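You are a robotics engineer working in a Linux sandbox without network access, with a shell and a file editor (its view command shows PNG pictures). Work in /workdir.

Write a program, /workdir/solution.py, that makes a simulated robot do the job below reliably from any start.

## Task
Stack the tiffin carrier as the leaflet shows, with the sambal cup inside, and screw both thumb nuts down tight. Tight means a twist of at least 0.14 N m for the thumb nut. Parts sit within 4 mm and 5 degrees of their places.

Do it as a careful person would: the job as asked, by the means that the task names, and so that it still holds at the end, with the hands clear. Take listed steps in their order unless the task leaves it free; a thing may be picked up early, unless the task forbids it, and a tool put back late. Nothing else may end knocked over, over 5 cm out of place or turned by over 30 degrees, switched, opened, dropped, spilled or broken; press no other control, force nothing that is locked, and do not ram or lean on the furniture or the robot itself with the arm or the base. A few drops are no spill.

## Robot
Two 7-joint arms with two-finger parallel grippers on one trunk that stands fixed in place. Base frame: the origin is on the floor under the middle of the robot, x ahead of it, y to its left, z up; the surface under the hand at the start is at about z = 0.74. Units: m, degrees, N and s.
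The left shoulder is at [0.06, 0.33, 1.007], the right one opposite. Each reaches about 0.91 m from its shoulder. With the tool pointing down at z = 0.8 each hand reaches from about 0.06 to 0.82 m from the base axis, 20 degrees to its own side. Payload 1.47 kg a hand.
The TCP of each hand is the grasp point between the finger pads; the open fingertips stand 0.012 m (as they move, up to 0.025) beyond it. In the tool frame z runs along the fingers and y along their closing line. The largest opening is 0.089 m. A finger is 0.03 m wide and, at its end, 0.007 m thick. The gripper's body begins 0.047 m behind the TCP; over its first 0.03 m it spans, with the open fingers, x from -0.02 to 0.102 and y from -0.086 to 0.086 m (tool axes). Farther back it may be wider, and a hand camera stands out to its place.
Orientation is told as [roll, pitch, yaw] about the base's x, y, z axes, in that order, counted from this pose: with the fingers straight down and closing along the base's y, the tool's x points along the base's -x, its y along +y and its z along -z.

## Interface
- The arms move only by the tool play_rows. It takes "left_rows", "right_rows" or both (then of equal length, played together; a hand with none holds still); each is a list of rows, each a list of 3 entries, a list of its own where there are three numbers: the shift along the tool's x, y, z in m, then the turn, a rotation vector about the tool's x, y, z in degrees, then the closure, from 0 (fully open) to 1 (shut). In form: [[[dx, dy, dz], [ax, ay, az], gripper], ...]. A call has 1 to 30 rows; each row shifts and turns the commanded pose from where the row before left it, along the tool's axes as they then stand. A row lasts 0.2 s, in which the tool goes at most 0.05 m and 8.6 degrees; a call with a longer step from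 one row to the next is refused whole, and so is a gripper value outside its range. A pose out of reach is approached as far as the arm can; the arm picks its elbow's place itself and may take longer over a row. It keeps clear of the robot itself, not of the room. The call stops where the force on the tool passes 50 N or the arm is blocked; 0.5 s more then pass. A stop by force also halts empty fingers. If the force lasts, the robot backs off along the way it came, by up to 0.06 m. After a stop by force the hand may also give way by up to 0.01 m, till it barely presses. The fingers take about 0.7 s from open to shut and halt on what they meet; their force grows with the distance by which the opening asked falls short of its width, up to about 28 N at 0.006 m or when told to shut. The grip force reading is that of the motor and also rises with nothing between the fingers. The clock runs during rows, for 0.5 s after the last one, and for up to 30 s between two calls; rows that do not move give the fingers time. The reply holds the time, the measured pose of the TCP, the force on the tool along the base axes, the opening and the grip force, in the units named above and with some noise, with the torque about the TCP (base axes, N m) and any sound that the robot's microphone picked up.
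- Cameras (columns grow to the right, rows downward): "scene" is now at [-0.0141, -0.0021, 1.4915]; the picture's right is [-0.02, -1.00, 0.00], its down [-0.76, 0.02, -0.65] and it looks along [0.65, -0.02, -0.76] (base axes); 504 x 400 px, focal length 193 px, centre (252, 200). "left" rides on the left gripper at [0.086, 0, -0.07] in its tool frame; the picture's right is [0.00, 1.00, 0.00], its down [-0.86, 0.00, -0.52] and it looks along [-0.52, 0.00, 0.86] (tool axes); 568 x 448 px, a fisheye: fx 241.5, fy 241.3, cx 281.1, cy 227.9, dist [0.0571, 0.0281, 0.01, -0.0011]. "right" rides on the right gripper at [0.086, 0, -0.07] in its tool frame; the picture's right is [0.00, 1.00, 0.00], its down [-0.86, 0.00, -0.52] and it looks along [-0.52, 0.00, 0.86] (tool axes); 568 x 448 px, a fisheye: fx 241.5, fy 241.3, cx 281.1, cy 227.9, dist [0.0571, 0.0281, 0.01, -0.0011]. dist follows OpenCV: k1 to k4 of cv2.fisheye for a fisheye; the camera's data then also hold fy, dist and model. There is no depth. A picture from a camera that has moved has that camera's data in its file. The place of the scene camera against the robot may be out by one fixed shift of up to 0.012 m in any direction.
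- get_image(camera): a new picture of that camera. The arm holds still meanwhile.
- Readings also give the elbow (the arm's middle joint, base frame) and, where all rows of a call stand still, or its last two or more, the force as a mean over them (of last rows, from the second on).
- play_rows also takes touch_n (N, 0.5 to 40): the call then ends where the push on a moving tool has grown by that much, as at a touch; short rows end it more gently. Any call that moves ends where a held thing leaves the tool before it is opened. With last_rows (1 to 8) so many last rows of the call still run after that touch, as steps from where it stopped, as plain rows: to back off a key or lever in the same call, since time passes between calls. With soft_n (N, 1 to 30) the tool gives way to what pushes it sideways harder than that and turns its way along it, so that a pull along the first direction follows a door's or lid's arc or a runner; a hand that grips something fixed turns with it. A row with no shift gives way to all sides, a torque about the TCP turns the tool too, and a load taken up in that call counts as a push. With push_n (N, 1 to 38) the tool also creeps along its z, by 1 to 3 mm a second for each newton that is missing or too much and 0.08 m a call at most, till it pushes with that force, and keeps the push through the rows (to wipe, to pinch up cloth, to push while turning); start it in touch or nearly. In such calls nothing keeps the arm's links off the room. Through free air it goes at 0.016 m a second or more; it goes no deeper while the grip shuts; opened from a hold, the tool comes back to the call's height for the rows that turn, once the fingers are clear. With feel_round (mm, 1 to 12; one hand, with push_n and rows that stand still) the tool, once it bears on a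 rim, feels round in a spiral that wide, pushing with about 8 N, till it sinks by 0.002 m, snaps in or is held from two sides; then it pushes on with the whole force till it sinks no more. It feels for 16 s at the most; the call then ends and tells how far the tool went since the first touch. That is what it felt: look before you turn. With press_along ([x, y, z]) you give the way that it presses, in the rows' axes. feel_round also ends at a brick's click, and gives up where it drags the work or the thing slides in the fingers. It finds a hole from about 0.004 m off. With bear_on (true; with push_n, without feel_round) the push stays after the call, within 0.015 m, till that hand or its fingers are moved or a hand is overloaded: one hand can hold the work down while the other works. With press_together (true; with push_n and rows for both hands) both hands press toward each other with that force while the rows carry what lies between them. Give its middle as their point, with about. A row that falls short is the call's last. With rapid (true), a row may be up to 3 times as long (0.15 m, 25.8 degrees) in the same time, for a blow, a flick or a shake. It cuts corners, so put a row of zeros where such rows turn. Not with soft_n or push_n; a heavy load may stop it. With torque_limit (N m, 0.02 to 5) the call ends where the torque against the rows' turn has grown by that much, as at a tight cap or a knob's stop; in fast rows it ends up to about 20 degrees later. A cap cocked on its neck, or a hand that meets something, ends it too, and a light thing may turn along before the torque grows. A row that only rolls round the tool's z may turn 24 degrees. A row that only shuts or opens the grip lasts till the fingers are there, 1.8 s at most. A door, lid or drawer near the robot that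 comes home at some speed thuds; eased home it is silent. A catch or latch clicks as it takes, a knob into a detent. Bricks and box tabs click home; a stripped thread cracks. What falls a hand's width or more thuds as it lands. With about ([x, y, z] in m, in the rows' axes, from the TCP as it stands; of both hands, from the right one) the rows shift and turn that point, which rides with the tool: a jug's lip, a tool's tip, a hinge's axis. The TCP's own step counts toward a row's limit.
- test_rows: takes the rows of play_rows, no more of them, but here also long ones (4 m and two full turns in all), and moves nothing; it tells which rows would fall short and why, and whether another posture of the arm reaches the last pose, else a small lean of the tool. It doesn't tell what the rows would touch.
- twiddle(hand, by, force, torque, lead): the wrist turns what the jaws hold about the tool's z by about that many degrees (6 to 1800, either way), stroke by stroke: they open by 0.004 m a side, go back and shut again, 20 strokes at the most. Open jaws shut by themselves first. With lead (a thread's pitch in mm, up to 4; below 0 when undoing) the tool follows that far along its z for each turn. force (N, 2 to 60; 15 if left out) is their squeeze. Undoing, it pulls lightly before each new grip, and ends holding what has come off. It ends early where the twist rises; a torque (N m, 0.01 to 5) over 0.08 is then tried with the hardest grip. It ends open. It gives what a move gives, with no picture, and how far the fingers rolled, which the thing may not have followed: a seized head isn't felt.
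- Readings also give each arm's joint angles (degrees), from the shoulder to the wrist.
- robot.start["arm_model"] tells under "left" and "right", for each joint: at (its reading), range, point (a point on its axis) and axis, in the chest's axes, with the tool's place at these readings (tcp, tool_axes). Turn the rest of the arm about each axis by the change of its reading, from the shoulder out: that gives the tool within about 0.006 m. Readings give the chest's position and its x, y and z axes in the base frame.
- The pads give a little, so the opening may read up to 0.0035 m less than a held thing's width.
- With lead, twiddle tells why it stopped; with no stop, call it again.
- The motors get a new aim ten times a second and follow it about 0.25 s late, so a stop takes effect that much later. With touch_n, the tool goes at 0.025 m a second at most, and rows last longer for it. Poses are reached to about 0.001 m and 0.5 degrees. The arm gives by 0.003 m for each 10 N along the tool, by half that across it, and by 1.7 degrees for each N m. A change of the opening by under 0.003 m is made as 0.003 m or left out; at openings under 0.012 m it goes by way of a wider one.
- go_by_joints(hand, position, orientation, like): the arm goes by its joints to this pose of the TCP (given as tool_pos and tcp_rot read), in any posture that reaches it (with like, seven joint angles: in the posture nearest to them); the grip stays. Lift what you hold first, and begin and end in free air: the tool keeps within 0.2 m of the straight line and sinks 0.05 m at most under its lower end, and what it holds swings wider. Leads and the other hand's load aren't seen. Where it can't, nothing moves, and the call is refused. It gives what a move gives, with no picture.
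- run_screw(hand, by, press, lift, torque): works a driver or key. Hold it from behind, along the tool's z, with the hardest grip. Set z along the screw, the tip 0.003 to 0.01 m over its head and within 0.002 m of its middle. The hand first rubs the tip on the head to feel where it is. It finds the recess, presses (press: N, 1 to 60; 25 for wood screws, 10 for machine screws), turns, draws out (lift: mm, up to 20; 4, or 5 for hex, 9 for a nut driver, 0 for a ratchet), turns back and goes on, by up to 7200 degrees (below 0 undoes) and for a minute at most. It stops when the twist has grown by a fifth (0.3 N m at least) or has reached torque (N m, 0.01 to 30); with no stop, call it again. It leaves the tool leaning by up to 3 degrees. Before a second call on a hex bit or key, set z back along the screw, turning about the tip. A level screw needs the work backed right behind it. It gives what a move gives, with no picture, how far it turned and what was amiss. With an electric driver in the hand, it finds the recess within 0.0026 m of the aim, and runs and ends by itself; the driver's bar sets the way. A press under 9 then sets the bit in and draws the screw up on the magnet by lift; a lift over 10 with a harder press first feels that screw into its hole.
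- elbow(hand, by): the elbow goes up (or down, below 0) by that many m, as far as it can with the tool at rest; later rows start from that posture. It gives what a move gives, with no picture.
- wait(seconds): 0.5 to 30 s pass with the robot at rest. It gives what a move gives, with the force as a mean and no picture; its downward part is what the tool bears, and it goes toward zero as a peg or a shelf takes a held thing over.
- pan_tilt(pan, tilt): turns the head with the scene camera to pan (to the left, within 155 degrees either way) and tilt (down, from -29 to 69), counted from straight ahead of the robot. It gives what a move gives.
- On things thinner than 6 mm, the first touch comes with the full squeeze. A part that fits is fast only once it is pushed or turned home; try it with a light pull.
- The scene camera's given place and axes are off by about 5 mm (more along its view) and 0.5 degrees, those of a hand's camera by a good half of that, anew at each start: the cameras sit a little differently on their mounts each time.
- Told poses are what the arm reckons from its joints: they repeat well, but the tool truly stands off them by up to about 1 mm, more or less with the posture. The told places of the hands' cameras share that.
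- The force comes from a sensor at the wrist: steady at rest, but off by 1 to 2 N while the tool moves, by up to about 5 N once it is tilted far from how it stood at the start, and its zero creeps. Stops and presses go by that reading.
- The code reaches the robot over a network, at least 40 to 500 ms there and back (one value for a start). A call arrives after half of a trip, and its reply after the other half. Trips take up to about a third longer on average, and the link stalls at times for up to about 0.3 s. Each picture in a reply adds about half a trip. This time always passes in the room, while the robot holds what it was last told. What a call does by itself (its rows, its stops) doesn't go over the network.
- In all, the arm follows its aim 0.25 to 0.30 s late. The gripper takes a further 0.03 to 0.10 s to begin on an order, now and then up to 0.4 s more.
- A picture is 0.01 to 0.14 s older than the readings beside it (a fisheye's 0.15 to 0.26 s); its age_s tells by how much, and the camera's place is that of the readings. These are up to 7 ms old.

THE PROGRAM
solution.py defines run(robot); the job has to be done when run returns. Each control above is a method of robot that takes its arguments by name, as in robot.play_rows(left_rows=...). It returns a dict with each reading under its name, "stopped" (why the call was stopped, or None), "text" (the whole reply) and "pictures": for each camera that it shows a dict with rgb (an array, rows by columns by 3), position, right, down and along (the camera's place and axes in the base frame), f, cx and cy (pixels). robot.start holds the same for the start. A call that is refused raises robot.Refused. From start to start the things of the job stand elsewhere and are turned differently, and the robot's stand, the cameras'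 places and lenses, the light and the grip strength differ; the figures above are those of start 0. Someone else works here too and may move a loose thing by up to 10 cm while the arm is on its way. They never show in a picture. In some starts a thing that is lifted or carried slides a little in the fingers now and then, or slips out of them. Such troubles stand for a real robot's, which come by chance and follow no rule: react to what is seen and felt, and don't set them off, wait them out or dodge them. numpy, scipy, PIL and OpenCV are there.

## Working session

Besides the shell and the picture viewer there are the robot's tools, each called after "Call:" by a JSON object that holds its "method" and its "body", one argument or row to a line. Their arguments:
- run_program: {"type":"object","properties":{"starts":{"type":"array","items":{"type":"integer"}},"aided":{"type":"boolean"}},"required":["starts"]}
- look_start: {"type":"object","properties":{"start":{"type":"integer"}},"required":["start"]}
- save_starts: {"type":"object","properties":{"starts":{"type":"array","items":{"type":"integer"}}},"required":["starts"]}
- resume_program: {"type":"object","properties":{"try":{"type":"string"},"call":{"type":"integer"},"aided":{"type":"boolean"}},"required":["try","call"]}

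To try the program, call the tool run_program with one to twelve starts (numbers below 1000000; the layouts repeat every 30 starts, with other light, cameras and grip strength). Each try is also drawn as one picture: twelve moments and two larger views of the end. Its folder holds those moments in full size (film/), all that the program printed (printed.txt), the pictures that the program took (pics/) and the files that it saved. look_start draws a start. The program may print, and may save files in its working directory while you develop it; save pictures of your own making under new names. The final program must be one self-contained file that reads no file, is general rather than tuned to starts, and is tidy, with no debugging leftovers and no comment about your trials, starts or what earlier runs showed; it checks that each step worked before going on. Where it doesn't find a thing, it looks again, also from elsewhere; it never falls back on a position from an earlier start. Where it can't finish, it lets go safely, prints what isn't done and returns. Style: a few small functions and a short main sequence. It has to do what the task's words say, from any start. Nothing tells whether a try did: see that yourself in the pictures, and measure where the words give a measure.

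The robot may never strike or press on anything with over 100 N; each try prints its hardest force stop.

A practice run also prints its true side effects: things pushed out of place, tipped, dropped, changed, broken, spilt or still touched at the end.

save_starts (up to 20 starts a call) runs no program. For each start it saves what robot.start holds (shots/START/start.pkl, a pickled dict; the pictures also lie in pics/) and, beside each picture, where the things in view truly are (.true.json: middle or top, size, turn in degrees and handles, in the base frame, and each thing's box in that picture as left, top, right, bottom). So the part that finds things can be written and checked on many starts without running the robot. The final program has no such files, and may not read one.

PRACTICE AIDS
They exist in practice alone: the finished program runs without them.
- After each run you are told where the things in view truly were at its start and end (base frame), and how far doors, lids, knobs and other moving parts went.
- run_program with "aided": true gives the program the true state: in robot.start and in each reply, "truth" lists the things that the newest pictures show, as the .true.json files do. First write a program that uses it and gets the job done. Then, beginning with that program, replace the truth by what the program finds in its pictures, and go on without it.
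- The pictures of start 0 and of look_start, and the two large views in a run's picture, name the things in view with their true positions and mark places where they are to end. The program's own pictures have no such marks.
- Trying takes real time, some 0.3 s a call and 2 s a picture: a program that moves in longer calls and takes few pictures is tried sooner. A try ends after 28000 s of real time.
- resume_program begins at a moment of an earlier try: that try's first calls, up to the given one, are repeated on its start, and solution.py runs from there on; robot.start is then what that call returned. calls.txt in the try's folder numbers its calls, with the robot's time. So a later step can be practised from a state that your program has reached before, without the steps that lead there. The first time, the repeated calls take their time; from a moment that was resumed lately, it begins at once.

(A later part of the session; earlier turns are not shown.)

```bash
cd /workdir; cat src/a_geometry.py src/b_vision.py
```

```text
"""Stack the tiffin carrier as its leaflet shows and screw both thumb nuts tight.

Each part is found by fitting the edges of its shape to the hand cameras' pictures.
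It is measured again in the fingers and then lowered on to its place by touch.
Lengths are in m, angles in degrees, and poses are 4 x 4 matrices in the base frame.
"""
import contextlib
import itertools

import cv2
import numpy as np
from scipy import fft, ndimage
from scipy.spatial.transform import Rotation

TABLE = 0.740
CRUISE = TABLE + 0.285
ROD_X = 0.078
TRAY_HALF = (0.150, 0.135)
TRAY_FLOOR = 0.004
FULL_OPENING = 0.0887


# ---------------------------------------------------------------- poses

def shift(x=0.0, y=0.0, z=0.0):
    pose = np.eye(4)
    pose[:3, 3] = x, y, z
    return pose


def spin(x=0.0, y=0.0, z=0.0):
    pose = np.eye(4)
    pose[:3, :3] = Rotation.from_rotvec([x, y, z], degrees=True).as_matrix()
    return pose


def nudge(step):
    """The pose of a shift (three numbers) and a rotation vector (three more)."""
    return shift(*step[:3]) @ spin(*step[3:])


def step_between(a, b):
    """The shift and rotation vector, in a's axes, that lead from a to b."""
    rel = np.linalg.inv(a) @ b
    return np.r_[rel[:3, 3], Rotation.from_matrix(rel[:3, :3]).as_rotvec(degrees=True)]


def raised(pose, by):
    return shift(z=by) @ pose


def upright(pose, z):
    return shift(*pose[:2, 3], z) @ spin(z=heading(pose))


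def carry(pose, points):
    return points @ pose[:3, :3].T + pose[:3, 3]


def heading(pose):
    return np.degrees(np.arctan2(-pose[0, 1], pose[1, 1]))


def tilt(pose):
    return np.degrees(np.arccos(min(1.0, abs(pose[2, 2]))))


def apart(a, b):
    return np.hypot(*(a[:2, 3] - b[:2, 3]))


def unit(vectors):
    return vectors / (np.linalg.norm(vectors, axis=-1, keepdims=True) + 1e-12)


def spin_about(pose, yaw):
    """The pose turned on the spot, about the upright."""
    return shift(*pose[:3, 3]) @ spin(z=yaw) @ shift(*-pose[:3, 3]) @ pose


def wrap(angle, period=360.0):
    return (angle + period / 2) % period - period / 2


DOWN = spin(y=180)
CAMERA = shift(0.086, 0, -0.07) @ spin(y=-31) @ spin(z=90)


# ---------------------------------------------------------------- shapes
# An edge is a row of short strokes (n x 2 x 3). A shape gives two lists of edges for an eye
# in its own axes: those with a dark side, which lies to their left, and those of any contrast.

def circle(radius, z, x=0.0):
    count = int(np.clip(2 * np.pi * radius / 0.002, 16, 90))
    angle = np.linspace(0, 2 * np.pi, count, endpoint=False)[:, None] + [-0.01, 0.01]
    return np.stack([x + radius * np.cos(angle), radius * np.sin(angle), z + 0 * angle], -1)


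def line(a, b, spacing=0.003):
    a, b = np.array(a), np.array(b)
    count = max(2, round(np.linalg.norm(b - a) / spacing))
    along = (np.arange(count)[:, None] + [0.45, 0.55]) / count
    return a + along[..., None] * (b - a)


def outline(radius, near_z, far_z, eye):
    """A circle whose side towards the eye lies at another height than the rest."""
    edge = circle(radius, far_z)
    middle = edge.mean(1)[:, :2]
    edge[((eye[:2] - middle) * middle).sum(1) > 0, :, 2] = near_z
    return edge


def rounded(half_x, half_y, radius, z):
    """A rectangle with round corners."""
    x, y, corners = half_x - radius, half_y - radius, circle(radius, z)[1::3]
    sides = [line((s * x, s * half_y, z), (-s * x, s * half_y, z), 0.005) for s in (1, -1)]
    sides += [line((s * half_x, -s * y, z), (s * half_x, s * y, z), 0.005) for s in (1, -1)]
    return np.concatenate(sides + [corners + np.sign(corners[:, :1]) * [x, y, 0]])


def flanks(a, b, radius, eye, spacing=0.003):
    """The two silhouettes of a round bar."""
    axis = line(a, b, spacing)
    along = unit(np.subtract(b, a))
    out = eye - a - np.dot(eye - a, along) * along
    rise = radius / max(np.linalg.norm(out), 1.01 * radius)
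    out = unit(out)
    side = np.cross(along, out) * np.sqrt(1 - rise ** 2)
    return np.concatenate([axis + radius * (rise * out + side), axis[:, ::-1] + radius * (rise * out - side)])


def frame_edges(eye):
    plain = [circle(0.066, 0.011), circle(0.058, 0.011)]
    for s in (1, -1):
        x = s * ROD_X
        plain += [line((s * 0.09, -0.011, 0.0035), (s * 0.09, 0.011, 0.0035)),
                  flanks((x, 0, 0.02), (x, 0, 0.178), 0.0039, eye, 0.004),
                  flanks((x, 0, 0.194), (x, 0, 0.211), 0.0027, eye, 0.001)]
        plain += [line((s * 0.069, y, 0.0035), (s * 0.089, y, 0.0035)) for y in (0.0115, -0.0115)]
    return [], plain


def tin_edges(eye):
    dark = [outline(0.0624, 0.0558, 0.058, eye), outline(0.0589, 0.058, 0.0554, eye)[:, ::-1]]
    plain = []
    for s in (1, -1):
        ring = circle(0.0098, 0.0536, s * ROD_X)
        plain += [ring[abs(ring[:, 0, 0]) > 0.0705], circle(0.0051, 0.0536, s * ROD_X)]
        plain += [line((s * 0.064, y, 0.0536), (s * 0.069, y, 0.0536), 0.002) for y in (0.0052, -0.0052)]
    return dark, plain


def cup_edges(eye):
    return [], [circle(0.026, 0.034), circle(0.0229, 0.034)]


def lid_edges(eye):
    return [outline(0.0623, 0.007, 0.0095, eye), outline(0.0249, 0.020, 0.0317, eye)], []


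def handle_edges(eye):
    dark = [flanks((-0.025, 0, 0.0426), (0.025, 0, 0.0426), 0.0083, eye, 0.0012)]
    plain = []
    for s in (1, -1):
        plain += [circle(0.004, 0.0043, s * ROD_X),
                  line((s * 0.0908, -0.012, 0.0043), (s * 0.0908, 0.012, 0.0043), 0.002),
                  line((-0.09, s * 0.0128, 0.0043), (0.09, s * 0.0128, 0.0043), 0.005),
                  flanks((s * 0.036, 0, 0.012), (s * 0.036, 0, 0.032), 0.0039, eye)]
    return dark, plain


def fallen_edges(eye):
    """The handle on its side, about the edge of its plate; y runs from the plate to the grip."""
    dark = [flanks((-0.0245, 0.0418, 0.0105), (0.0245, 0.0418, 0.0105), 0.0083, eye, 0.0015)]
    plain = [line((-0.09, y, z), (0.09, y, z), 0.009) for y in (0, 0.0043) for z in (0.001, 0.0256)]
    for s in (1, -1):
        dark += [line((s * 0.0255, 0.0418 - s * 0.007, 0.013), (s * 0.0255, 0.0418 + s * 0.007, 0.013), 0.001)]
        plain += [flanks((s * 0.036, 0.010, 0.012), (s * 0.036, 0.033, 0.012), 0.0027, eye, 0.0012)]
    return dark, plain


def nut_edges(eye):
    foot = outline(0.0138, 0.0055, 0.016, eye)
    return [foot[foot[:, 0, 2] < 0.01]], [circle(0.0135, 0.016), circle(0.0031, 0.016)]


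def tray_edges(eye):
    x, y = TRAY_HALF
    return [rounded(x, y, 0.017, 0.013)[:, ::-1], rounded(x - 0.003, y - 0.003, 0.014, 0.013)], []


def box(low, high):
    """A convex solid, as planes (normal, offset) that are negative inside."""
    return np.c_[np.r_[np.eye(3), -np.eye(3)], np.r_[np.negative(high), low]]


def drum(radius, low, high, x=0.0):
    angle = np.linspace(0, 2 * np.pi, 24, endpoint=False)
    wall = np.c_[np.cos(angle), np.sin(angle), 0 * angle, -radius - x * np.cos(angle)]
    return np.r_[wall, [[0, 0, 1, -high], [0, 0, -1, low]]]


def fingertips(opening):
    """How far the fingertips stand beyond the TCP."""
    return 0.055 * np.sqrt(1 - (opening / 0.11 - 0.155) ** 2) - 0.030


def gripper_solids(opening):
    tip, half = fingertips(opening), opening / 2
    solids = [box((-0.04, -0.1, -0.15), (0.04, 0.1, -0.040))]
    for mirror in ([1, 1, 1, 1], [1, -1, 1, 1]):
        solids += [box((-0.017, half, tip - 0.045), (0.017, half + 0.015, tip + 0.002)) * mirror,
                   box((-0.019, half - 0.003, -0.06), (0.019, half + 0.028, tip - 0.036)) * mirror,
                   box((-0.019, half - 0.02, -0.06), (0.019, half + 0.06, tip - 0.052)) * mirror]
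    return solids


def hand_solids(opening, width):
    """The room that the gripper and its camera need to close from this opening on a thing."""
    return gripper_solids(opening) + gripper_solids(width) + [box((0.04, -0.035, -0.13), (0.115, 0.035, -0.045))]


def moved(solids, pose):
    return [planes @ np.linalg.inv(pose) for planes in solids]


def distance(solids, points):
    """Roughly the least distance between the solids and the points; negative where they overlap."""
    return min(((points @ planes[:, :3].T + planes[:, 3]).max(1).min() for planes in solids), default=1.0)


class Shape:
    """Edges and solids about the middle of a thing's foot; x runs from rod to rod. It looks the same after a turn
    by period. The fingers hold it across width, with their tips at one of the holds, along whose y they close."""

    def __init__(self, edges, solids, radius, period, width, holds):
        self.edge_lists, self.solids, self.radius, self.period = edges, solids, radius, period
        self.width, self.holds, self.is_round, self.is_large = width, holds, period == ROUND, radius > 0.05
        self.turns = [spin(z=yaw) for yaw in range(0, 360, period)]

    def edges(self, eye=(0, 1e-6, 100.0)):
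        """All strokes, and for each whether its left side is dark."""
        dark, plain = self.edge_lists(np.array(eye))
        strokes = np.concatenate(dark + plain)
        return strokes, np.arange(len(strokes)) < sum(map(len, dark))

    def points(self):
        return self.edges()[0][:, 0]


def pair(radius, low, high):
    return [drum(radius, low, high, x) for x in (ROD_X, -ROD_X)]


ROUND = 30
FRAME = Shape(frame_edges, [drum(0.065, 0, 0.010), *pair(0.002, 0, 0.212)], 0.09, 180,
              0.008, [shift(ROD_X, 0, 0.155) @ spin(z=yaw) for yaw in (90, -90)])
TIN = Shape(tin_edges, [drum(0.0615, 0, 0.055), *pair(0.0105, 0.041, 0.0533)], 0.088, 180,
            0.0064, [shift(0, y, 0.028) for y in (0.0605, -0.0605)])
CUP = Shape(cup_edges, [drum(0.024, 0, 0.033)], 0.026, ROUND, 0.0516, [shift(z=0.020)])
LID = Shape(lid_edges, [drum(0.061, 0, 0.0065), drum(0.05, 0, 0.014), drum(0.024, 0, 0.031)], 0.0625, ROUND,
            0.0497, [shift(z=0.021)])
HANDLE = Shape(handle_edges, [box((-0.092, -0.014, 0), (0.092, 0.014, 0.004)),
                              box((-0.04, -0.0058, 0.0368), (0.04, 0.0058, 0.0484))], 0.091, 180,
               0.0167, [shift(z=0.026)])
FALLEN = Shape(fallen_edges, [box((-0.091, 0.0003, 0), (0.091, 0.004, 0.025))], 0.095, 360,
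               0.004, [shift(0, 0.002, 0.015) @ spin(z=yaw) for yaw in (0, 180)])
FALLEN_POSTS = Shape(fallen_edges, FALLEN.solids, FALLEN.radius, 360, 0.0795, [shift(0, 0.027, 0.004) @ spin(z=-90)])
NUT = Shape(nut_edges, [drum(0.0132, 0.006, 0.0155)], 0.014, ROUND,
            0.028, [shift(x, 0, z) for z in (0.005, 0.0115) for x in (0, 0.005, -0.005)])
TRAY = Shape(tray_edges, [], 0.2, 180, 0, [])


class Thing:
    """In the frame's axes, seat is where it belongs and entry the height from which it is lowered there."""

    def __init__(self, name, shape, seat=(0, 0, 0), entry=0.0):
        self.name, self.shape, self.seat, self.entry = name, shape, np.array(seat), entry
        self.pose = None

    def forms(self):
        """The shapes in which it may turn up, the usual one first."""
        return [HANDLE, FALLEN] if self.shape in (HANDLE, FALLEN, FALLEN_POSTS) else [self.shape]

    def solids(self):
        return moved(self.shape.solids, self.pose)

    def points(self):
        return carry(self.pose, self.shape.points())

    def covers(self, other):
        """Whether, seen from above, the other thing reaches into this one."""
        if self.shape is other.shape and apart(self.pose, other.pose) < self.shape.radius:
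            return True
        walls = moved([planes[planes[:, 2] == 0] for planes in self.shape.solids], self.pose)
        return other.shape is not TRAY and distance(walls, np.r_[other.points(), [other.pose[:3, 3]]]) < -0.007


def assembly(parts):
    """The shape of the frame with these parts in their seats."""
    def edges(eye):
        dark, plain = frame_edges(eye)
        for part in parts:
            more_dark, more_plain = part.shape.edge_lists(eye - part.seat)
            dark, plain = dark + [e + part.seat for e in more_dark], plain + [e + part.seat for e in more_plain]
        return dark, plain

    solids = FRAME.solids + [planes for part in parts for planes in moved(part.shape.solids, shift(*part.seat))]
    return Shape(edges, solids, FRAME.radius, FRAME.period, FRAME.width, FRAME.holds)


# ---------------------------------------------------------------- seeing

def sample(image, spots):
    flat = spots.reshape(-1, spots.shape[-2], 2).astype(np.float32)
    return cv2.remap(image, flat, None, cv2.INTER_LINEAR).reshape(spots.shape[:-1] + image.shape[2:])


def grain(image):
    """For each pixel a complex number: twice the angle of its edge's normal, sized 0 to 1 by clearness."""
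    across, down = (cv2.Sobel(image, -1, *order) / 8 for order in ((1, 0), (0, 1)))
    doubled = ((across + 1j * down) ** 2).sum(2)
    energy = (across ** 2 + down ** 2).sum(2)
    floor = 4 + 3 * np.percentile(energy[energy > 0], 30) if energy.any() else 1
    return ndimage.gaussian_filter(doubled, 0.8) / (ndimage.gaussian_filter(energy, 0.8) + floor)


class View:
    """A picture of a hand's fisheye camera; mount is the correction of the camera's told place."""

    def __init__(self, picture, tool, opening, mount):
        self.picture, self.told, self.mount = picture, tool @ CAMERA, mount
        self.blockers = moved(gripper_solids(opening), tool)
        self.image = cv2.GaussianBlur(picture["rgb"].astype(np.float32), (0, 0), 0.7)
        self.grain = grain(self.image)
        self.glare = ndimage.minimum_filter(self.image.min(2), 3) > 245

    def camera(self):
        return self.told @ nudge(self.mount)

    def project(self, points, camera=None):
        lens = self.picture
        x, y, z = np.moveaxis(carry(np.linalg.inv(self.camera() if camera is None else camera), points), -1, 0)
        radius = np.hypot(x, y) + 1e-12
        angle = np.minimum(np.arctan2(radius, z), 1.6)
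        scale = angle * np.polyval([*lens["dist"][::-1], 1], angle ** 2) / radius
        return np.stack([lens["f"] * scale * x + lens["cx"], lens["fy"] * scale * y + lens["cy"]], -1)

    def shows(self, points, solids=()):
        """Which of the points lie in the picture with nothing in front of them."""
        spots, (rows, columns) = self.project(points), self.image.shape[:2]
        off = abs(spots - [columns / 2, rows / 2])
        seen = (off < [columns / 2 - 5, rows / 2 - 5]).all(-1) & (np.hypot(off[..., 0], off[..., 1]) < 0.48 * columns)
        for planes in [*self.blockers, *solids]:
            here, there = points @ planes[:, :3].T + planes[:, 3], planes @ self.camera()[:, 3]
            crossing = here / np.where(here == there, 1e-12, here - there)
            enters = np.where(here >= there, crossing, 0).max(-1, initial=0)
            leaves = np.where(here < there, crossing, 1).min(-1, initial=1)
            seen &= enters >= leaves
        return seen

    def edges_of(self, shape, pose, solids):
        """The shape's visible strokes, their dark flags, their pixels and their unit normals."""
        eye = (np.linalg.inv(pose) @ self.camera())[:3, 3]
        strokes, dark = shape.edges(eye)
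        end_on = abs((unit(strokes[:, 1] - strokes[:, 0]) * unit(strokes[:, 0] - eye)).sum(1)) > 0.99
        seen = self.shows(carry(pose, strokes.mean(1)), moved(shape.solids, pose) + list(solids)) & ~end_on
        ends = self.project(carry(pose, strokes[seen]))
        normals = unit(ends[:, 1] - ends[:, 0])[:, ::-1] * [-1, 1]
        return strokes[seen].mean(1), dark[seen], ends.mean(1), normals

    def snap(self, spots, normals, dark, width):
        """How far along its normal each spot's best edge lies, and how much to trust it."""
        steps = np.arange(-width - 1.5, width + 1.6, 0.5)
        beside = np.arange(-1, 2)[:, None, None, None] * (normals[:, ::-1] * [-1, 1])[:, None]
        profile = sample(self.image, spots[:, None] + steps[:, None] * normals[:, None] + beside).mean(0)
        slope = profile[:, 2:] - profile[:, :-2]
        strength = np.where(dark[:, None], slope.sum(2) / 3 ** 0.5, np.linalg.norm(slope, axis=2))
        before, at, after = strength[:, :-2], strength[:, 1:-1], strength[:, 2:]
        peaks = np.where((at >= before) & (at >= after) & (at > 3), at, 0)
        best = np.arange(len(spots)), np.argmax(np.sqrt(peaks) * np.exp(-(steps[2:-2] / width) ** 2), 1)
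        bend = np.minimum(before[best] - 2 * at[best] + after[best], -1e-6)
        offset = steps[2:-2][best[1]] + np.clip((before[best] - after[best]) / bend / 4, -0.25, 0.25)
        return offset, peaks[best] ** 2 / (peaks[best] ** 2 + 80)

    def colours(self, points, solids):
        return sample(self.image, self.project(points)[None])[0, self.shows(points, solids)]

    def plan(self, centre, z, cells, cell):
        """The points of a square patch of the level plane z, and the picture's colours there."""
        offsets = (np.arange(cells) - cells // 2) * cell
        points = np.stack(np.broadcast_arrays(centre[0] + offsets, centre[1] + offsets[:, None], z), -1)
        return points, sample(self.image, self.project(points))


def fit(shape, pose, views, spread, widths=(6, 4, 3, 2, 1.5), solids=(), mount_spread=(0,) * 6):
    """The pose that lays the shape's edges on those of the views. spread says how far it may be out,
    as a step in its own axes. With mount_spread the views' shared mount is corrected too."""
    spread = np.r_[spread, mount_spread].astype(float)
    free, amount = np.flatnonzero(spread), np.zeros(12)
    mount, first_mount = views[0].mount, views[0].mount.copy()
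    for width in widths:
        found = []
        for view in views:
            points, dark, spots, normals = view.edges_of(shape, pose @ nudge(amount[:6] * spread[:6]), solids)
            if len(points):
                offset, trust = view.snap(spots, normals, dark, width)
                found.append((view, points, spots + offset[:, None] * normals, normals, trust))
        if not found:
            break

        def misses(values):
            body, camera = pose @ nudge(values[:6]), nudge(first_mount + values[6:])
            return np.concatenate([((view.project(carry(body, points), view.told @ camera) - aims) * normals).sum(1)
                                   for view, points, aims, normals, _ in found])

        miss = misses(amount * spread)
        slopes = np.stack([misses((amount + 1e-3 * np.eye(12)[i]) * spread) - miss for i in free], 1) / 1e-3
        trust, change = np.concatenate([entry[4] for entry in found]), np.zeros(len(free))
        for _ in range(4):
            weighted = slopes.T * trust / (1 + (3 * (miss + slopes @ change) / width) ** 2) / (width / 1.5) ** 2
            change = -np.linalg.solve(weighted @ slopes + np.eye(len(free)), weighted @ miss + amount[free])
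        amount[free] += change
        mount[:] = first_mount + amount[6:] * spread[6:]
    return pose @ nudge(amount[:6] * spread[:6])


def match(shape, pose, views, solids=()):
    """How well the views show the shape at this pose: near 1 for a clear fit, near 0 for none."""
    marks = []
    for view in views:
        _, dark, spots, normals = view.edges_of(shape, pose, solids)
        if len(spots):
            column, row = np.round(spots).astype(int).T
            agree = (view.grain[row, column] * (normals @ [1, -1j]) ** 2).real
            offset, trust = view.snap(spots, normals, dark, 2)
            agree = np.where((abs(offset) < 1.2) & (trust > 0), agree, np.minimum(agree, 0))
            marks.extend(agree[~view.glare[row, column]])
    return sum(marks) / max(len(marks), 40)


def best_fit(shape, starts, views, spread, widths=(12, 9, 6, 4, 3, 2, 1.5), solids=()):
    """The score and pose of the best of the fits from several starts."""
    poses = [fit(shape, start, views, spread, widths, solids) for start in starts]
    return max(((match(shape, pose, views, solids), pose) for pose in poses), key=lambda entry: entry[0],
               default=(0, None))


def candidates(shape, view, centre, reach, z, count, cell=0.0015):
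    """The upright poses at height z, within reach of centre, where the shape's level edges fit best."""
    strokes, _ = shape.edges()
    strokes = strokes[abs(strokes[:, 0, 2] - strokes[:, 1, 2]) < 1e-9]
    heights = np.round(strokes[:, 0, 2] / 0.006)
    cells = fft.next_fast_len(int(2 * (reach + shape.radius) / cell))
    layers = []
    for height in np.unique(heights):
        points, colours = view.plan(centre, z + strokes[heights == height, 0, 2].mean(), cells, cell)
        seen = cv2.resize(view.shows(points[::4, ::4]).astype(np.float32), (cells, cells))
        layers.append((strokes[heights == height] @ [1, 1j, 0] / cell, fft.fft2(grain(colours) * seen)))
    yaws = [0] if shape.is_round else np.arange(0, shape.period, 3)
    scores = []
    for yaw in yaws:
        spectrum = 0
        for ends, layer in layers:
            ends = ends * np.exp(1j * np.radians(yaw))
            middle, along = np.round(ends.mean(1)), ends[:, 1] - ends[:, 0]
            stencil = np.zeros((cells, cells), np.complex64)
            np.add.at(stencil, (middle.imag.astype(int), middle.real.astype(int)), -(along / abs(along)) ** 2)
            spectrum = spectrum + layer * fft.fft2(stencil).conj()
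        scores.append(fft.ifft2(spectrum).real)
    best = np.max(scores, 0) * (abs(points[..., :2] - centre).max(-1) < reach)
    tops = np.argwhere((best == ndimage.maximum_filter(best, 15)) & (best > 0.2 * len(strokes)))
    tops = sorted(map(tuple, tops), key=lambda top: -best[top])[:count]
    return [shift(*points[top][:2], z) @ spin(z=yaws[np.argmax([s[top] for s in scores])]) for top in tops]
```

```bash
cd /workdir; cat src/e_task.py
```

```text
# ---------------------------------------------------------------- handling

HOVER = 0.06
TRIES = 6
TIGHT = 0.25
PITCH = 0.001
STROKE = 120
NUT_DOWN = 0.198
SPIRAL = [shift(0.0009 * n ** 0.5 * np.cos(2.4 * n), 0.0009 * n ** 0.5 * np.sin(2.4 * n)) for n in range(16)]


def gap_for(shape):
    """The opening with which the fingers go round a thing."""
    return shape.width + (0.013 if shape.width > 0.02 else 0.024)


def grasp_at(shape, hold, lean=0):
    """The tool's pose in the thing's axes."""
    return hold @ DOWN @ spin(y=lean) @ shift(z=-fingertips(shape.width))


def holds_it(arm, shape):
    return -0.003 < arm.read("opening") - shape.width < 0.0015


def strain(arm, tool, rise, hand, obstacles):
    """How awkward this pose of the hand is; above 100 the arm cannot take it. Near the body
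    the hand must not lean much, or the arm swings its elbow out."""
    slack, twist = min(arm.slack(tool), arm.slack(raised(tool, rise))), abs(arm.twist(tool))
    cramped = arm.slack(tool) > 0.2 and tool[:2, 2] @ unit(arm.wrist(tool)[:2]) > 0.2
    if slack < 0.005 or twist > 155 or cramped:
        return 1000
    near = obstacles[np.linalg.norm(obstacles - tool[:3, 3], axis=1) < 0.2]
    room = distance(hand, carry(np.linalg.inv(tool), near)) if len(near) else 1
    return 1000 * max(0, 0.015 - room) + 3000 * max(0, -room) + 200 * max(0, 0.02 - slack) + twist / 100


def plan_grasp(bench, arms, thing, goals, rise, leans):
    """The easiest way to take the thing to one of the goals: an arm, its pose in the thing's axes, the goal.
    The hand comes and goes from above, so all that lies under an obstacle is barred too."""
    shape, starts, best = thing.shape, [], (100, None)
    hand = hand_solids(gap_for(shape), shape.width)
    tops = np.concatenate([other.points() for other in bench.others(thing)])
    obstacles = np.concatenate([tops[tops[:, 2] > TABLE + drop] - [0, 0, drop] for drop in np.arange(0, 0.25, 0.04)])
    for arm, turn, hold, lean in itertools.product(arms, shape.turns, shape.holds, leans):
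        grasp = grasp_at(shape, turn @ hold, lean)
        cost = lean / 2 + shape.is_round * abs(hold - shape.holds[0])[:3, 3] @ [500, 500, 1500]
        starts.append((cost + strain(arm, thing.pose @ grasp, HOVER, hand, obstacles), arm, grasp))
    for (cost, arm, grasp), goal in itertools.product(sorted(starts, key=lambda entry: entry[0]), goals):
        if cost < best[0]:
            cost += strain(arm, goal @ grasp, rise, hand, obstacles)
            best = min(best, (cost, (arm, grasp, goal)), key=lambda entry: entry[0])
    if best[1] is None:
        raise Failed(f"the {thing.name} is out of reach")
    return best[1]


def take(bench, arms, thing, *wishes):
    """Looks at the thing from above and from close by, and grips it; returns the plan of the grasp."""
    arm, grasp, _ = plan_grasp(bench, arms, thing, *wishes)
    bench.make_way(arm)
    arm.travel(raised(thing.pose @ grasp, CRUISE - (thing.pose @ grasp)[2, 3]))
    look_again(bench, arm, thing)
    _, grasp, goal = plan_grasp(bench, [arm], thing, *wishes)
    arm.travel(raised(thing.pose @ grasp, HOVER))
    look_again(bench, arm, thing)
    arm.grip(gap_for(thing.shape))
    arm.settle(raised(thing.pose @ grasp, 0.04))
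    if arm.feel_down(thing.pose @ grasp):
        raise Failed(f"the fingers do not go round the {thing.name}")
    arm.grip(0)
    if not holds_it(arm, thing.shape):
        raise Failed(f"the fingers do not close on the {thing.name}")
    arm.load = arm.pose()
    return arm, grasp, goal


def measure_in_hand(arm, part, held):
    """The part's pose in the tool's axes, from a new picture: it may have slid in the fingers."""
    view, shape, tool = arm.look(), part.shape, arm.pose()
    pitch = 6 if shape is TIN else 1.5
    spread = [0.004, 0.004, 0.004, 1, 1, 0] if shape.is_round else [0.004, 0.002, 0.004, 2, pitch, 3]
    slides = [tool @ shift(x, 0, z) @ held for x in (0, -0.005, 0.005) for z in (0, 0.006)]
    score, pose = best_fit(shape, slides, [view], spread)
    if shape is TIN:
        score, pose = best_fit(shape, [pose @ spin(z=yaw) for yaw in range(-15, 16, 3)], [view], spread, ROUGH)
    if not holds_it(arm, shape) or score < FAINT or abs(step_between(tool @ held, pose)[3:5]).max() > 12:
        raise Failed(f"the {part.name} does not sit right in the fingers")
    return np.linalg.inv(tool) @ pose


def release(arm, opening, rise):
    arm.load = None
    arm.grip(opening)
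    arm.go(arm.within_reach(raised(arm.pose(), rise)), stride=0.02)
    arm.grip(FULL_OPENING)


def let_go(arm):
    """Sets down whatever the hand holds, where it was taken if that can be reached, and lifts the hand clear."""
    if arm.carries() and apart(arm.pose(), arm.load) > 0.01:
        with contextlib.suppress(Failed):
            arm.travel(raised(arm.load, HOVER))
    if arm.carries():
        arm.feel_down(raised(arm.pose(), (arm.load - arm.pose())[2, 3] - 0.01))
    if arm.closure > 0:
        release(arm, min(FULL_OPENING, max(0.03, arm.read("opening") + 0.012)), HOVER)


def lower(arm, part, held, seat):
    """Lowers the held part by touch and tells whether it came to rest in its seat; if not, lifts it out again."""
    goal, rise = seat @ np.linalg.inv(held), part.entry - part.seat[2]
    if arm.slack(raised(goal, rise)) < 0.002:
        raise Failed(f"the {part.name} has slid too far in the fingers")
    arm.settle(raised(goal, rise))
    for _ in range(3):
        touched = arm.feel_down(raised(goal, -0.01))
        too_high = (arm.pose() @ held - seat)[2, 3]
        if too_high < 0.001:
            break
    if touched and too_high < 0.003:
        return True
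    arm.move(raised(arm.pose(), rise + 0.008 - too_high))
    return False


def put_on(bench, arm, part):
    """Carries the part from the table to its seat; where it catches, tries the spots round about."""
    if bench.measured != (arm, part.seat[0]):
        inspect(bench, arm, part)
    rise, seats = part.entry - part.seat[2], [bench.seat(part) @ turn for turn in part.shape.turns]
    _, _, seat = take(bench, [arm], part, seats, rise, (0, 8, 16))
    held = np.linalg.inv(arm.pose()) @ part.pose
    arm.move(raised(arm.pose(), 0.03))
    held = measure_in_hand(arm, part, held)
    arm.travel(raised(seat, rise + 0.01) @ np.linalg.inv(held))
    for aside in SPIRAL:
        held = measure_in_hand(arm, part, held)
        if lower(arm, part, held, aside @ seat):
            return release(arm, gap_for(part.shape) - 0.004, max(rise, 0.04))
    raise Failed(f"the {part.name} does not go into its place")


def stand_up(bench, arm, handle):
    """Lays the fallen handle on a tray with its grip inwards, then takes it by its posts and tips it upright."""
    ground = bench.nearest_tray(handle) or handle
    spot = shift(*ground.pose[:2, 3], TABLE + TRAY_FLOOR) @ spin(z=90 + 90 * arm.sign)
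    for shape, goals, lean in ((FALLEN, [spot @ spin(z=yaw) for yaw in (0, -35, 35)], 0),
                               (FALLEN_POSTS, [spot @ spin(x=83)], -10)):
        handle.shape = shape
        _, grasp, goal = take(bench, [arm], handle, goals, HOVER, [lean])
        handle.pose, arm.load = upright(goal, goal[2, 3]), goal @ grasp
        let_go(arm)


def tried(bench, step, *arguments):
    """Runs a step and tells whether it worked; if not, the hands let go safely."""
    try:
        step(bench, *arguments)
        return True
    except (Failed, bench.robot.Refused) as trouble:
        print(f"Trouble: {trouble}")
        for arm in bench.arms:
            let_go(arm)
        return False


def shows_seated(bench, arm, part):
    """Whether the part shows in its seat, to this hand's camera or else to the other's."""
    return any(tried(bench, check_seated, eye, part) for eye in sorted(bench.arms, key=lambda other: other is not arm))


def stack(bench, part):
    for _ in range(TRIES):
        arm = bench.arm_for(part)
        if part.shape is FALLEN:
            tried(bench, stand_up, arm, part)
        elif tried(bench, put_on, arm, part):
            shows_seated(bench, arm, part)
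        else:
            tried(bench, check_seated, arm, part, SURE)
        if part in bench.stacked:
            return
        tried(bench, search, bench.loose())
    raise Failed(f"the {part.name} is not on the carrier")


def confirm(bench, part):
    """Makes sure that a stacked part is still in its seat."""
    if not shows_seated(bench, min(bench.arms, key=lambda arm: apart(arm.pose(), part.pose)), part):
        bench.stacked.remove(part)
        raise Failed(f"the {part.name} has left its place")


def turn_nut(bench, arm, nut):
    """Turns the nut down its thread until the wrist feels the twist of a tight nut."""
    height, seat = nut.seat[2], bench.seat(nut)
    grasp = shift(*nut.pose[:2, 3] - seat[:2, 3]) @ seat @ grasp_at(NUT, NUT.holds[0])
    across = min((spin_about(grasp, yaw) for yaw in (0, 180)), key=lambda pose: abs(arm.twist(pose)))
    start = spin_about(across, -STROKE / 2)
    bench.make_way(arm)
    arm.travel(raised(start, 0.04))
    arm.grip(gap_for(NUT))
    arm.settle(raised(start, 0.04))
    if arm.feel_down(start):
        raise Failed(f"the fingers do not go round the {nut.name}")
    for _ in range(5):
        arm.reading = arm.robot.twiddle(hand=arm.side, by=6 * STROKE, lead=1000 * PITCH, torque=TIGHT, force=15)
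        nut.seat[2] = max(NUT_DOWN, nut.seat[2] - PITCH * arm.reading.get("fingers rolled", 0) / 360)
        if arm.reading["stopped"]:
            break
        arm.settle(shift(*arm.pose()[:2, 3] - start[:2, 3], nut.seat[2] - height) @ start)
    if "torque asked for" not in (arm.reading["stopped"] or "") or nut.seat[2] > NUT_DOWN + PITCH:
        raise Failed(f"the {nut.name} does not get tight")
    release(arm, gap_for(NUT), 0.04)


def screw_down(bench, nut):
    arm = max(bench.arms, key=lambda arm: arm.slack(nut.pose @ DOWN) + 0.05 * (arm in bench.measured))
    if arm not in bench.measured:
        shows_seated(bench, arm, nut)
    for _ in range(TRIES):
        tight = tried(bench, turn_nut, arm, nut)
        if shows_seated(bench, arm, nut) and tight:
            return bench.tightened.append(nut)
    raise Failed(f"the {nut.name} is not screwed down")


def ease(bench, pose):
    """The least slack that the arms have for their work on a frame at this pose."""
    needs = [(bench.arm_for(part), part.seat[0]) for part in bench.loose()]
    return min(arm.slack(pose @ shift(x, 0, 0.26) @ DOWN) for arm, x in needs)


def work_spot(bench):
    """The handiest pose for the frame in the lane between the trays, no nearer than the small parts stand."""
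    here = bench.frame.pose
    large = np.array([part.pose[1, 3] for part in bench.parts if part.shape in (TIN, LID)])
    lane = (large[large > here[1, 3]].min() + large[large < here[1, 3]].max()) / 2
    front = np.median([part.pose[0, 3] for part in bench.loose() if part.shape not in (TIN, LID)])
    obstacles = np.concatenate([part.points() for part in bench.loose()])[:, :2]
    spots = [shift(x, y, here[2, 3]) @ spin(z=yaw)
             for x in np.arange(front, max(front, here[0, 3]) + 0.005, 0.01)
             for y in lane + np.linspace(-0.04, 0.04, 9) for yaw in heading(here) + np.arange(-90, 91, 10)
             if abs(y - lane) + FRAME.radius * abs(np.sin(np.radians(yaw))) < 0.114
             and np.hypot(*(obstacles - [x, y]).T).min() > FRAME.radius + 0.015]
    return max([here] + spots, key=lambda spot: min(ease(bench, spot), 0.03) - 0.02 * apart(spot, here)
               - 2e-5 * abs(step_between(here, spot)[5]))


def draw_near(bench):
    """Lifts the frame by a rod and sets it where both hands can work above it."""
    frame = bench.frame
    arm, grasp, goal = take(bench, bench.arms, frame, [work_spot(bench)], HOVER, range(0, 41, 8))
    start, way = frame.pose, step_between(frame.pose, goal) * [1, 1, 0, 0, 0, 1]
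    for share in np.linspace(0, 1, 5):
        frame.pose = start @ nudge(way * share)
        arm.load = frame.pose @ grasp
        arm.move(raised(arm.load, 0.012))
    let_go(arm)


def prepare(bench):
    search(bench, [bench.frame] + bench.loose())
    if ease(bench, bench.frame.pose) < 0.015:
        draw_near(bench)
    for arm in bench.arms:
        calibrate(bench, arm)
    if ease(bench, bench.frame.pose) < 0.006:
        raise Failed("the frame stands too far away")


def assemble(bench):
    if not any(tried(bench, prepare) for _ in range(3)):
        raise Failed("the parts are not ready to be stacked")
    for part in bench.parts:
        stack(bench, part)
    for nut in bench.nuts:
        stack(bench, nut)
        confirm(bench, bench.handle)
        tried(bench, screw_down, nut)


def run(robot):
    bench = Bench(robot)
    tried(bench, assemble)
    tried(bench, Bench.make_way, None)
    undone = [f"put on the {part.name}" for part in bench.loose()]
    undone += [f"tighten the {nut.name}" for nut in bench.nuts if nut not in bench.tightened]
    print("Not done: " + ", ".join(undone) if undone else "The carrier is stacked and both thumb nuts are tight.")
```

```bash
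cd /workdir; cat src/c_arm.py; cat dev/pl.py; cat dev/t50.py
```

```text
# ---------------------------------------------------------------- moving

class Failed(Exception):
    """A step that did not work."""


class Arm:
    def __init__(self, robot, side):
        self.robot, self.side, self.reading = robot, side, robot.start
        self.sign = 1 if side == "left" else -1
        self.shoulder = np.array([0.06, 0.33 * self.sign, 1.007])
        self.mount, self.closure, self.load = np.zeros(6), 0.0, None

    def read(self, name):
        return np.array(self.reading[f"{self.side}_{name}"])

    def pose(self):
        pose = shift(*self.read("tool_pos"))
        pose[:3, :3] = Rotation.from_euler("xyz", self.read("tcp_rot"), degrees=True).as_matrix()
        return pose @ DOWN

    def carries(self):
        return self.load is not None and self.read("opening") > 0.003

    def wrist(self, pose):
        return carry(pose, np.array([0, 0, -0.2468])) - self.shoulder

    def bearing(self, pose):
        return np.degrees(np.arctan2(*self.wrist(pose)[1::-1]))

    def twist(self, pose):
        """How far the last joint stands from its middle, where the camera is on the far side."""
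        return wrap(heading(pose) - self.bearing(pose) - 180)

    def slack(self, pose):
        """How much farther the arm could reach."""
        x, y, z = self.wrist(pose)
        return 0.649 - np.hypot(np.hypot(x, y) - 0.076, z)

    def within_reach(self, pose):
        while self.slack(pose) < 0.004:
            pose = spin(z=self.bearing(pose)) @ shift(x=-0.003) @ spin(z=-self.bearing(pose)) @ pose
        return pose

    def over(self, point, twist=0):
        """The pose with the fingers straight down at this point."""
        return shift(*point) @ spin(z=self.bearing(shift(*point) @ DOWN) + 180 + twist) @ DOWN

    def play(self, steps, **options):
        """Plays the steps as rows and tells whether they all ran."""
        rows = [[list(step[:3]), list(step[3:]), self.closure] for step in np.array(steps, float).tolist()]
        for first in range(0, len(rows), 30):
            self.reading = self.robot.play_rows(**{f"{self.side}_rows": rows[first:first + 30]}, **options)
            if self.reading["stopped"]:
                return False
        return True

    def go(self, goal, stride=0.04, **options):
        """A straight move that turns the way round which the last joint has room for."""
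        start = self.pose()
        turn = wrap(heading(goal) - heading(start))
        ahead = self.sign * self.read("joint angles")[6] + turn - self.bearing(goal) + self.bearing(start)
        turn += 360 * round((self.twist(goal) - ahead) / 360)
        way, lean = goal[:3, 3] - start[:3, 3], step_between(spin(z=turn) @ start, goal)[3:]
        count = int(max(np.linalg.norm(way) / stride, (abs(turn) + np.linalg.norm(lean)) / 8)) + 1
        poses = [spin(z=turn * t) @ start @ spin(*lean * t) for t in np.linspace(0, 1, count + 1)]
        for index, pose in enumerate(poses):
            pose[:3, 3] = start[:3, 3] + way * index / count
        return self.play([step_between(a, b) for a, b in zip(poses, poses[1:])], **options)

    def move(self, goal):
        if not self.go(goal):
            raise Failed(self.reading["stopped"])

    def posture(self, pose):
        """Rough joint angles for the pose that keep the elbow from swinging out to the side."""
        x, y, z = self.wrist(pose)
        out, turn = np.hypot(x, y) - 0.076, -self.sign * self.bearing(pose)
        span = min(np.hypot(out, z), 0.648)
        lean = 80 - np.degrees(np.arctan2(z, out) + np.arccos((span ** 2 - 0.0347) / (0.5954 * span)))
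        first = np.sign(lean) * max(np.sign(lean) * turn, np.clip(2 * abs(lean) - 20, 0, 25))
        return [float(angle) for angle in (first, lean, turn - first, 100 - lean, 0, 75, self.sign * self.twist(pose))]

    def swing(self, goal):
        """A move by the joints, or a straight one where that is refused."""
        orientation = Rotation.from_matrix((goal @ DOWN)[:3, :3]).as_euler("xyz", degrees=True)
        try:
            self.reading = self.robot.go_by_joints(hand=self.side, position=goal[:3, 3].tolist(),
                                                   orientation=orientation.tolist(), like=self.posture(goal))
        except self.robot.Refused:
            return self.move(goal)
        if self.reading["stopped"]:
            raise Failed(self.reading["stopped"])

    def travel(self, goal):
        """Up, across at a height that clears the carrier, and down."""
        below = CRUISE - self.pose()[2, 3]
        if below > (0.035 if self.load is None else 0.003):
            self.move(self.within_reach(raised(self.pose(), below)))
        below = max(0, CRUISE - goal[2, 3])
        (self.swing if self.load is None else self.move)(self.within_reach(raised(goal, below)))
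        if below > 0.001:
            self.move(self.within_reach(goal))

    def feel_down(self, goal):
        """Moves slowly towards goal and tells whether something was touched on the way."""
        return not self.go(goal, stride=0.005, touch_n=4)

    def rest(self):
        self.reading = self.robot.wait(seconds=0.5)

    def settle(self, goal):
        """Moves, then takes out what is left, in the whole millimetres and half degrees that the arm goes by."""
        self.move(goal)
        self.rest()
        now = self.pose()
        way = np.round(goal[:3, 3] - now[:3, 3], 3)
        turn = np.round(2 * now[:3, :3] @ step_between(now, goal)[3:]) / 2
        if way.any() or turn.any():
            self.play([np.r_[way @ now[:3, :3], turn @ now[:3, :3]]])

    def grip(self, opening):
        self.closure = float(np.clip(1 - opening / FULL_OPENING, 0, 1))
        self.play([np.zeros(6)])

    def look(self):
        self.rest()
        picture = self.robot.get_image(camera=self.side)["pictures"][self.side]
        return View(picture, self.pose(), self.read("opening"), self.mount)
exec(open('/workdir/dev/lib.py').read())
def pv(run,k,mount,opening=0.0887):
    f=glob.glob(f'/workdir/runs/{run}/pics/{int(k):03d}_*.png')[0]
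    p=json.load(open(f[:-4]+'.json')); p['rgb']=cv2.imread(f)[:,:,::-1].copy()
    C=np.eye(4); C[:3,3]=p['position']; C[:3,:3]=Rotation.from_matrix(np.array([p['right'],p['down'],p['along']]).T).as_matrix()
    T=C@np.linalg.inv(CAMERA); v=View(p,T,opening,np.array(mount,float)/[1e3,1e3,1e3,1,1,1]); v.tool=T; v.tag=f.split('/')[-1]; return v
MM=[1e3,1e3,1e3,1,1,1]
exec(open('/workdir/dev/pl.py').read())
for f in 'c_arm','d_find','e_task': exec(open(f'/workdir/src/{f}.py').read())
ims=[]
for k in (75,79):
    v=pv('044_start1036',k,[0]*6)
    C=candidates(TIN,v,np.array([.66,-.268]),0.02,TABLE+0.002,3)
    for c in C:
        s,p=best_fit(TIN,[c],[v],standing(TIN),ROUGH); print(k,P(c),P(p),round(s,2))
    s,p=best_fit(TIN,C,[v],standing(TIN),ROUGH)
    ims.append(draw(v,[(TIN,p)]))
    print([(y,round(float(match(TIN,fit(TIN,upright(p,p[2,3])@spin(z=y-heading(p)),[v],standing(TIN),ROUGH),[v])),2)) for y in range(-90,90,6)])
cv2.imwrite('/tmp/a.png',grid(ims,2))
```

```bash
cd /workdir; cat dev/harness.py dev/tail.py dev/mk.sh; cat dev/lib.py | head -60; ls runs | tail -30; ls runs/044_start1036; ls runs/044_start1036/pics | head -80; cat runs/044_start1036/printed.txt; sed -n 60,125p runs/044_start1036/calls.txt | cut -c1-200
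```

```text
# ================= dev harness
import pickle
np.set_printoptions(precision=4,suppress=True,linewidth=200)
LOG=[]; TAG=['']; NCALL=[0]
class Spy:
    def __init__(s,r): s._r=r; s.start=r.start; s.Refused=r.Refused; s.truth=r.start.get('truth'); s.f=open('trace.txt','w')
    def __getattr__(s,n):
        def call(**k):
            NCALL[0]+=1
            try: r=getattr(s._r,n)(**k)
            except Exception as e:
                s.f.write(f'{NCALL[0]} {n} REFUSED {e}\n'); s.f.flush(); raise
            if r.get('truth'): s.truth=r['truth']
            h='left' if 'left_rows' in k or k.get('hand')=='left' else 'right' if 'right_rows' in k or k.get('hand')=='right' else getattr(s,'h','left')
            s.h=h
            o={a:b for a,b in k.items() if not a.endswith('_rows')}
            if h+'_tool_pos' in r:
                s.f.write(f"{NCALL[0]} {n} {h[0]} n={len(k.get(h+'_rows',[]))} {o} t={r['time']} p={r[h+'_tool_pos']} r={r[h+'_tcp_rot']} F={r[h+'_wrist_force']} T={r[h+'_wrist_torque']} o={r[h+'_opening']} g={r[h+'_gripper_force']} J={r[h+'_joint angles']} e={r[h+'_elbow']} {r['stopped'] or ''}\n")
                extra=[l for l in r['text'].split('\n') if not l.startswith(('left_','right_','time','chest','head'))]
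                if extra: s.f.write('      | '+' | '.join(extra)[:600]+'\n')
            else: s.f.write(f'{NCALL[0]} {n} {o}\n')
            s.f.flush(); return r
        return call
_look=Arm.look
def _spy_look(self,tag=None):
    v=_look(self); n=len(LOG); tag=tag or f'{n}{TAG[0]}'; LOG.append(tag); v.tag=tag
    with open('log.pkl','ab') as f: pickle.dump((tag,self.side,{k:x for k,x in self.reading.items() if k not in('pictures','arm_model')},v.picture,self.mount.copy(),self.robot.truth,NCALL[0]),f)
    return v
Arm.look=_spy_look
def P(T): return '(%.1f %.1f %.1f y%.1f t%.1f)'%(*(T[:3,3]*1000),heading(T),tilt(T))
def show(a,tag=''): print('#%d'%NCALL[0],tag,P(a.pose()),'F',a.read('wrist_force'),'T',a.read('wrist_torque'),'o',a.read('opening'),a.reading['stopped'] or '')
def true_pose(robot,name,near=None):
    L=[t for t in robot.truth or [] if t['name'].startswith(name)]
    if not L: return None
    t=min(L,key=lambda t:np.hypot(*(np.array(t['centre'][:2])-near[:2,3]))) if near is not None else L[0]
    return shift(*t['centre'][:2],t['foot_top_z'][0])@spin(z=t['yaw'])
NAMES={'frame':'carrier frame','green tin':'green','yellow tin':'yellow','red tin':'red','sambal cup':'sambal','lid':'tiffin lid','handle':'carrying','first thumb nut':'thumb','second thumb nut':'thumb','tray':('beige','cream')}
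DEV=open('dev.txt','w'); SPY=[None]
def say(*a): _print('#%d'%NCALL[0],*a,file=DEV,flush=True)
def err(th,pose=None):
    pose=th.pose if pose is None else pose
    T=true_pose(SPY[0],NAMES[th.name],pose) if pose is not None else None
    if T is None: return ''
    return 'err(%.1f %.1f %.1f y%.1f)'%(*((pose-T)[:3,3]*1000),0 if th.shape.is_round else wrap(heading(pose)-heading(T),180))
def wrapfn(name,after,before=None):
    f=globals()[name]
    def g(*a,**k):
        if before: before(*a)
        r=f(*a,**k); after(r,*a); return r
    g.__name__=name; globals()[name]=g
LASTM=[]
def ms(): m=list(LASTM); LASTM.clear(); return m[-4:]
def settag(t): TAG[0]=t
MM=[1e3,1e3,1e3,1,1,1]
wrapfn('best_fit',lambda r,*a: LASTM.append(round(float(r[0]),2)))
wrapfn('look_again',lambda r,b,a,th: say(' see',th.name,LOG[-1],P(th.pose),err(th),ms()))
wrapfn('calibrate',lambda r,b,a: say('cal',a.side,(a.mount*MM).round(2),P(b.frame.pose),err(b.frame),ms()),lambda *a:settag('cal'))
wrapfn('inspect',lambda r,b,a,*x: say(' inspect',LOG[-1],a.side,P(b.frame.pose),err(b.frame),ms()),lambda *a:settag('insp'))
wrapfn('search',lambda r,b,*a: [say(' found',th.name,P(th.pose),err(th)) for th in b.others(None)]+ms(),lambda *a:settag('search'))
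wrapfn('wall_hue',lambda r,b,t,v: say(' hue %.0f'%r,P(t.pose)))
wrapfn('take',lambda r,b,a,th,*x: say(' took',th.name,r[0].side,P(r[1]),r[0].read('opening')),lambda *a:settag('take'))
wrapfn('measure_in_hand',lambda r,a,p,h: say(' inhand',LOG[-1],(step_between(h,r)*MM).round(1),err(p,a.pose()@r),ms()),lambda *a:settag('hand'))
wrapfn('lower',lambda r,a,p,h,s: say(' lower',r,(step_between(s,a.pose()@h)*MM).round(1),a.read('wrist_force')))
wrapfn('turn_nut',lambda r,b,a,n: say(' turned',n.seat[2]))
wrapfn('check_seated',lambda r,b,a,p,*x: say('seated',p.name,(step_between(b.seat(p),p.pose)*MM).round(1),ms(),'t',a.reading['time']))
_print=print
def print(*a,**k):
    if 'file' not in k: say('!!',*a,ms())
    _print(*a,**k)
_run=run
def run(robot):
    SPY[0]=Spy(robot)
    try: _run(SPY[0])
    except Exception:
        import traceback; say(traceback.format_exc()); raise
#!/bin/bash
cd /workdir; cat "$@" > solution.py; python3 -c "import ast;ast.parse(open('solution.py').read())"; wc -l solution.py
import glob,pickle,json,time,sys
exec(open('/workdir/src/a_geometry.py').read()); exec(open('/workdir/src/b_vision.py').read())
np.set_printoptions(precision=4,suppress=True,linewidth=200)
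def toolpose(r,h):
    T=shift(*r[h+'_tool_pos']); T[:3,:3]=Rotation.from_euler('xyz',r[h+'_tcp_rot'],degrees=True).as_matrix(); return T@DOWN
def mkview(p,r,h,mount=None):
    T=toolpose(r,h); return View(p,T,r[h+'_opening'],np.zeros(6) if mount is None else mount)
def loadlog(run,mounts=None):
    mounts=mounts or {'left':np.zeros(6),'right':np.zeros(6)}
    return {t:mkview(p,r,c,mounts[c]) for t,c,r,p in pickle.load(open(run+'/log.pkl','rb')) if c!='scene'}
def draw(v,items,size=500,crop=True,solids=(),text=''):
    S=[v.edges_of(s,T,solids) for s,T in items]; uv=np.concatenate([s[2] for s in S]+[np.zeros((0,2))]); dk=np.concatenate([s[1] for s in S]+[np.zeros(0,bool)])
    lo,hi=(np.maximum(uv.min(0)-14,0),np.minimum(uv.max(0)+14,[567,447])) if crop and len(uv) else (np.zeros(2),np.array([567,447.]))
    sc=size/max(hi-lo); A=np.array([[-sc,0,sc*hi[0]],[0,-sc,sc*hi[1]]])
    im=cv2.warpAffine(np.ascontiguousarray(v.picture['rgb'][:,:,::-1]),A,(size,size if crop else int(size*448/568)),flags=cv2.INTER_CUBIC)
    for q,d in zip((hi-uv)*sc,dk): cv2.circle(im,(int(q[0]*16),int(q[1]*16)),13,(0,0,255) if d else (255,0,255),-1,cv2.LINE_AA,4)
    cv2.putText(im,text,(3,14),0,.45,(0,255,255),1,cv2.LINE_AA); return im
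def grid(ims,n):
    H=max(i.shape[0] for i in ims); W=max(i.shape[1] for i in ims)
    ims=[cv2.copyMakeBorder(i,0,H-i.shape[0],0,W-i.shape[1],0) for i in ims]
    while len(ims)%n: ims.append(ims[0]*0)
    return np.vstack([np.hstack(ims[i:i+n]) for i in range(0,len(ims),n)])
def load2(run,same_mount=False):
    D={}; run=sorted(glob.glob(f'/workdir/runs/{run}*'),key=len)[0] if '/' not in str(run) else run
    with open(run+'/log.pkl','rb') as f:
        while True:
            try: t,c,r,p,m,tr,n=pickle.load(f)
            except EOFError: break
            v=mkview(p,r,c,m); v.tool=toolpose(r,c); v.truth=tr; v.call=n; v.side=c; v.r=r; v.tag=t; D[t]=v
    return D
def raw(v,sc=1,text=None):
    im=cv2.resize(np.ascontiguousarray(v.picture['rgb'][::-1,::-1,::-1]),None,fx=sc,fy=sc,interpolation=cv2.INTER_AREA if sc<1 else cv2.INTER_CUBIC)
    cv2.putText(im,text or v.tag,(3,14),0,.45,(0,255,255),1,cv2.LINE_AA); return im
def P(T): return '(%.1f %.1f %.1f y%.1f t%.1f)'%(*(T[:3,3]*1000),heading(T),tilt(T))
041_start319
041_start328
042_start312
042_start313
042_start316
042_start319
043_start1024
043_start1025
043_start1026
043_start1027
043_start1028
043_start1029
043_start1030
043_start1031
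043_start1032
043_start1033
043_start1034
043_start1035
044_start1036
044_start1037
044_start1038
044_start1039
044_start1040
044_start1041
044_start1042
044_start1043
044_start1044
044_start1045
044_start1046
044_start1047
calls.txt
film
film.png
pics
printed.txt
solution.py
000_left.json
000_left.png
000_right.json
000_right.png
000_scene.json
000_scene.png
005_left.json
005_left.png
010_right.json
010_right.png
014_left.json
014_left.png
019_right.json
019_right.png
023_right.json
023_right.png
027_right.json
027_right.png
051_left.json
051_left.png
055_left.json
055_left.png
058_left.json
058_left.png
064_right.json
064_right.png
068_right.json
068_right.png
071_right.json
071_right.png
075_right.json
075_right.png
079_right.json
079_right.png
090_right.json
090_right.png
096_right.json
096_right.png
111_right.json
111_right.png
114_right.json
114_right.png
120_left.json
120_left.png
123_left.json
123_left.png
127_left.json
127_left.png
131_left.json
131_left.png
141_left.json
141_left.png
146_left.json
146_left.png
160_left.json
160_left.png
163_left.json
163_left.png
166_left.json
166_left.png
171_left.json
171_left.png
180_left.json
180_left.png
186_left.json
186_left.png
199_left.json
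199_left.png
202_left.json
202_left.png
206_left.json
206_left.png
210_left.json
210_left.png
219_left.json
219_left.png
225_left.json
225_left.png
240_left.json
240_left.png
The carrier is stacked and both thumb nuts are tight.
60 149.0 s go_by_joints
61 150.1 s wait
62 150.1 s get_image
63 151.9 s go_by_joints
64 153.5 s play_rows
65 154.5 s wait
66 154.6 s get_image
67 156.9 s play_rows
68 158.6 s play_rows
69 159.6 s wait
70 160.4 s play_rows
71 162.6 s play_rows
72 163.6 s play_rows
73 164.6 s play_rows
74 165.6 s wait
75 165.7 s get_image
76 168.4 s play_rows
77 173.0 s play_rows
78 174.0 s play_rows
79 175.0 s wait
80 175.1 s get_image
81 177.1 s play_rows
82 178.2 s wait
83 178.9 s play_rows
84 185.6 s play_rows
85 187.6 s play_rows
86 188.6 s play_rows
87 191.0 s play_rows
88 192.2 s play_rows
89 193.2 s play_rows
90 194.7 s go_by_joints
91 195.7 s play_rows
92 196.7 s wait
93 196.8 s get_image
94 199.9 s play_rows
95 201.0 s wait
96 201.0 s get_image
97 205.3 s go_by_joints
98 207.8 s go_by_joints
99 209.4 s play_rows
100 210.4 s wait
101 210.5 s get_image
102 213.6 s play_rows
103 214.7 s wait
104 214.8 s get_image
105 219.3 s go_by_joints
106 220.4 s wait
107 220.5 s get_image
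108 222.1 s go_by_joints
109 223.7 s play_rows
110 224.8 s wait
111 224.8 s get_image
112 227.2 s play_rows
113 228.1 s play_rows
114 229.2 s wait
115 230.0 s play_rows
116 232.2 s play_rows
117 233.4 s play_rows
118 235.0 s play_rows
119 236.1 s wait
120 236.1 s get_image
121 238.7 s play_rows
122 241.5 s play_rows
123 242.5 s play_rows
124 243.6 s wait
125 243.6 s get_image
```

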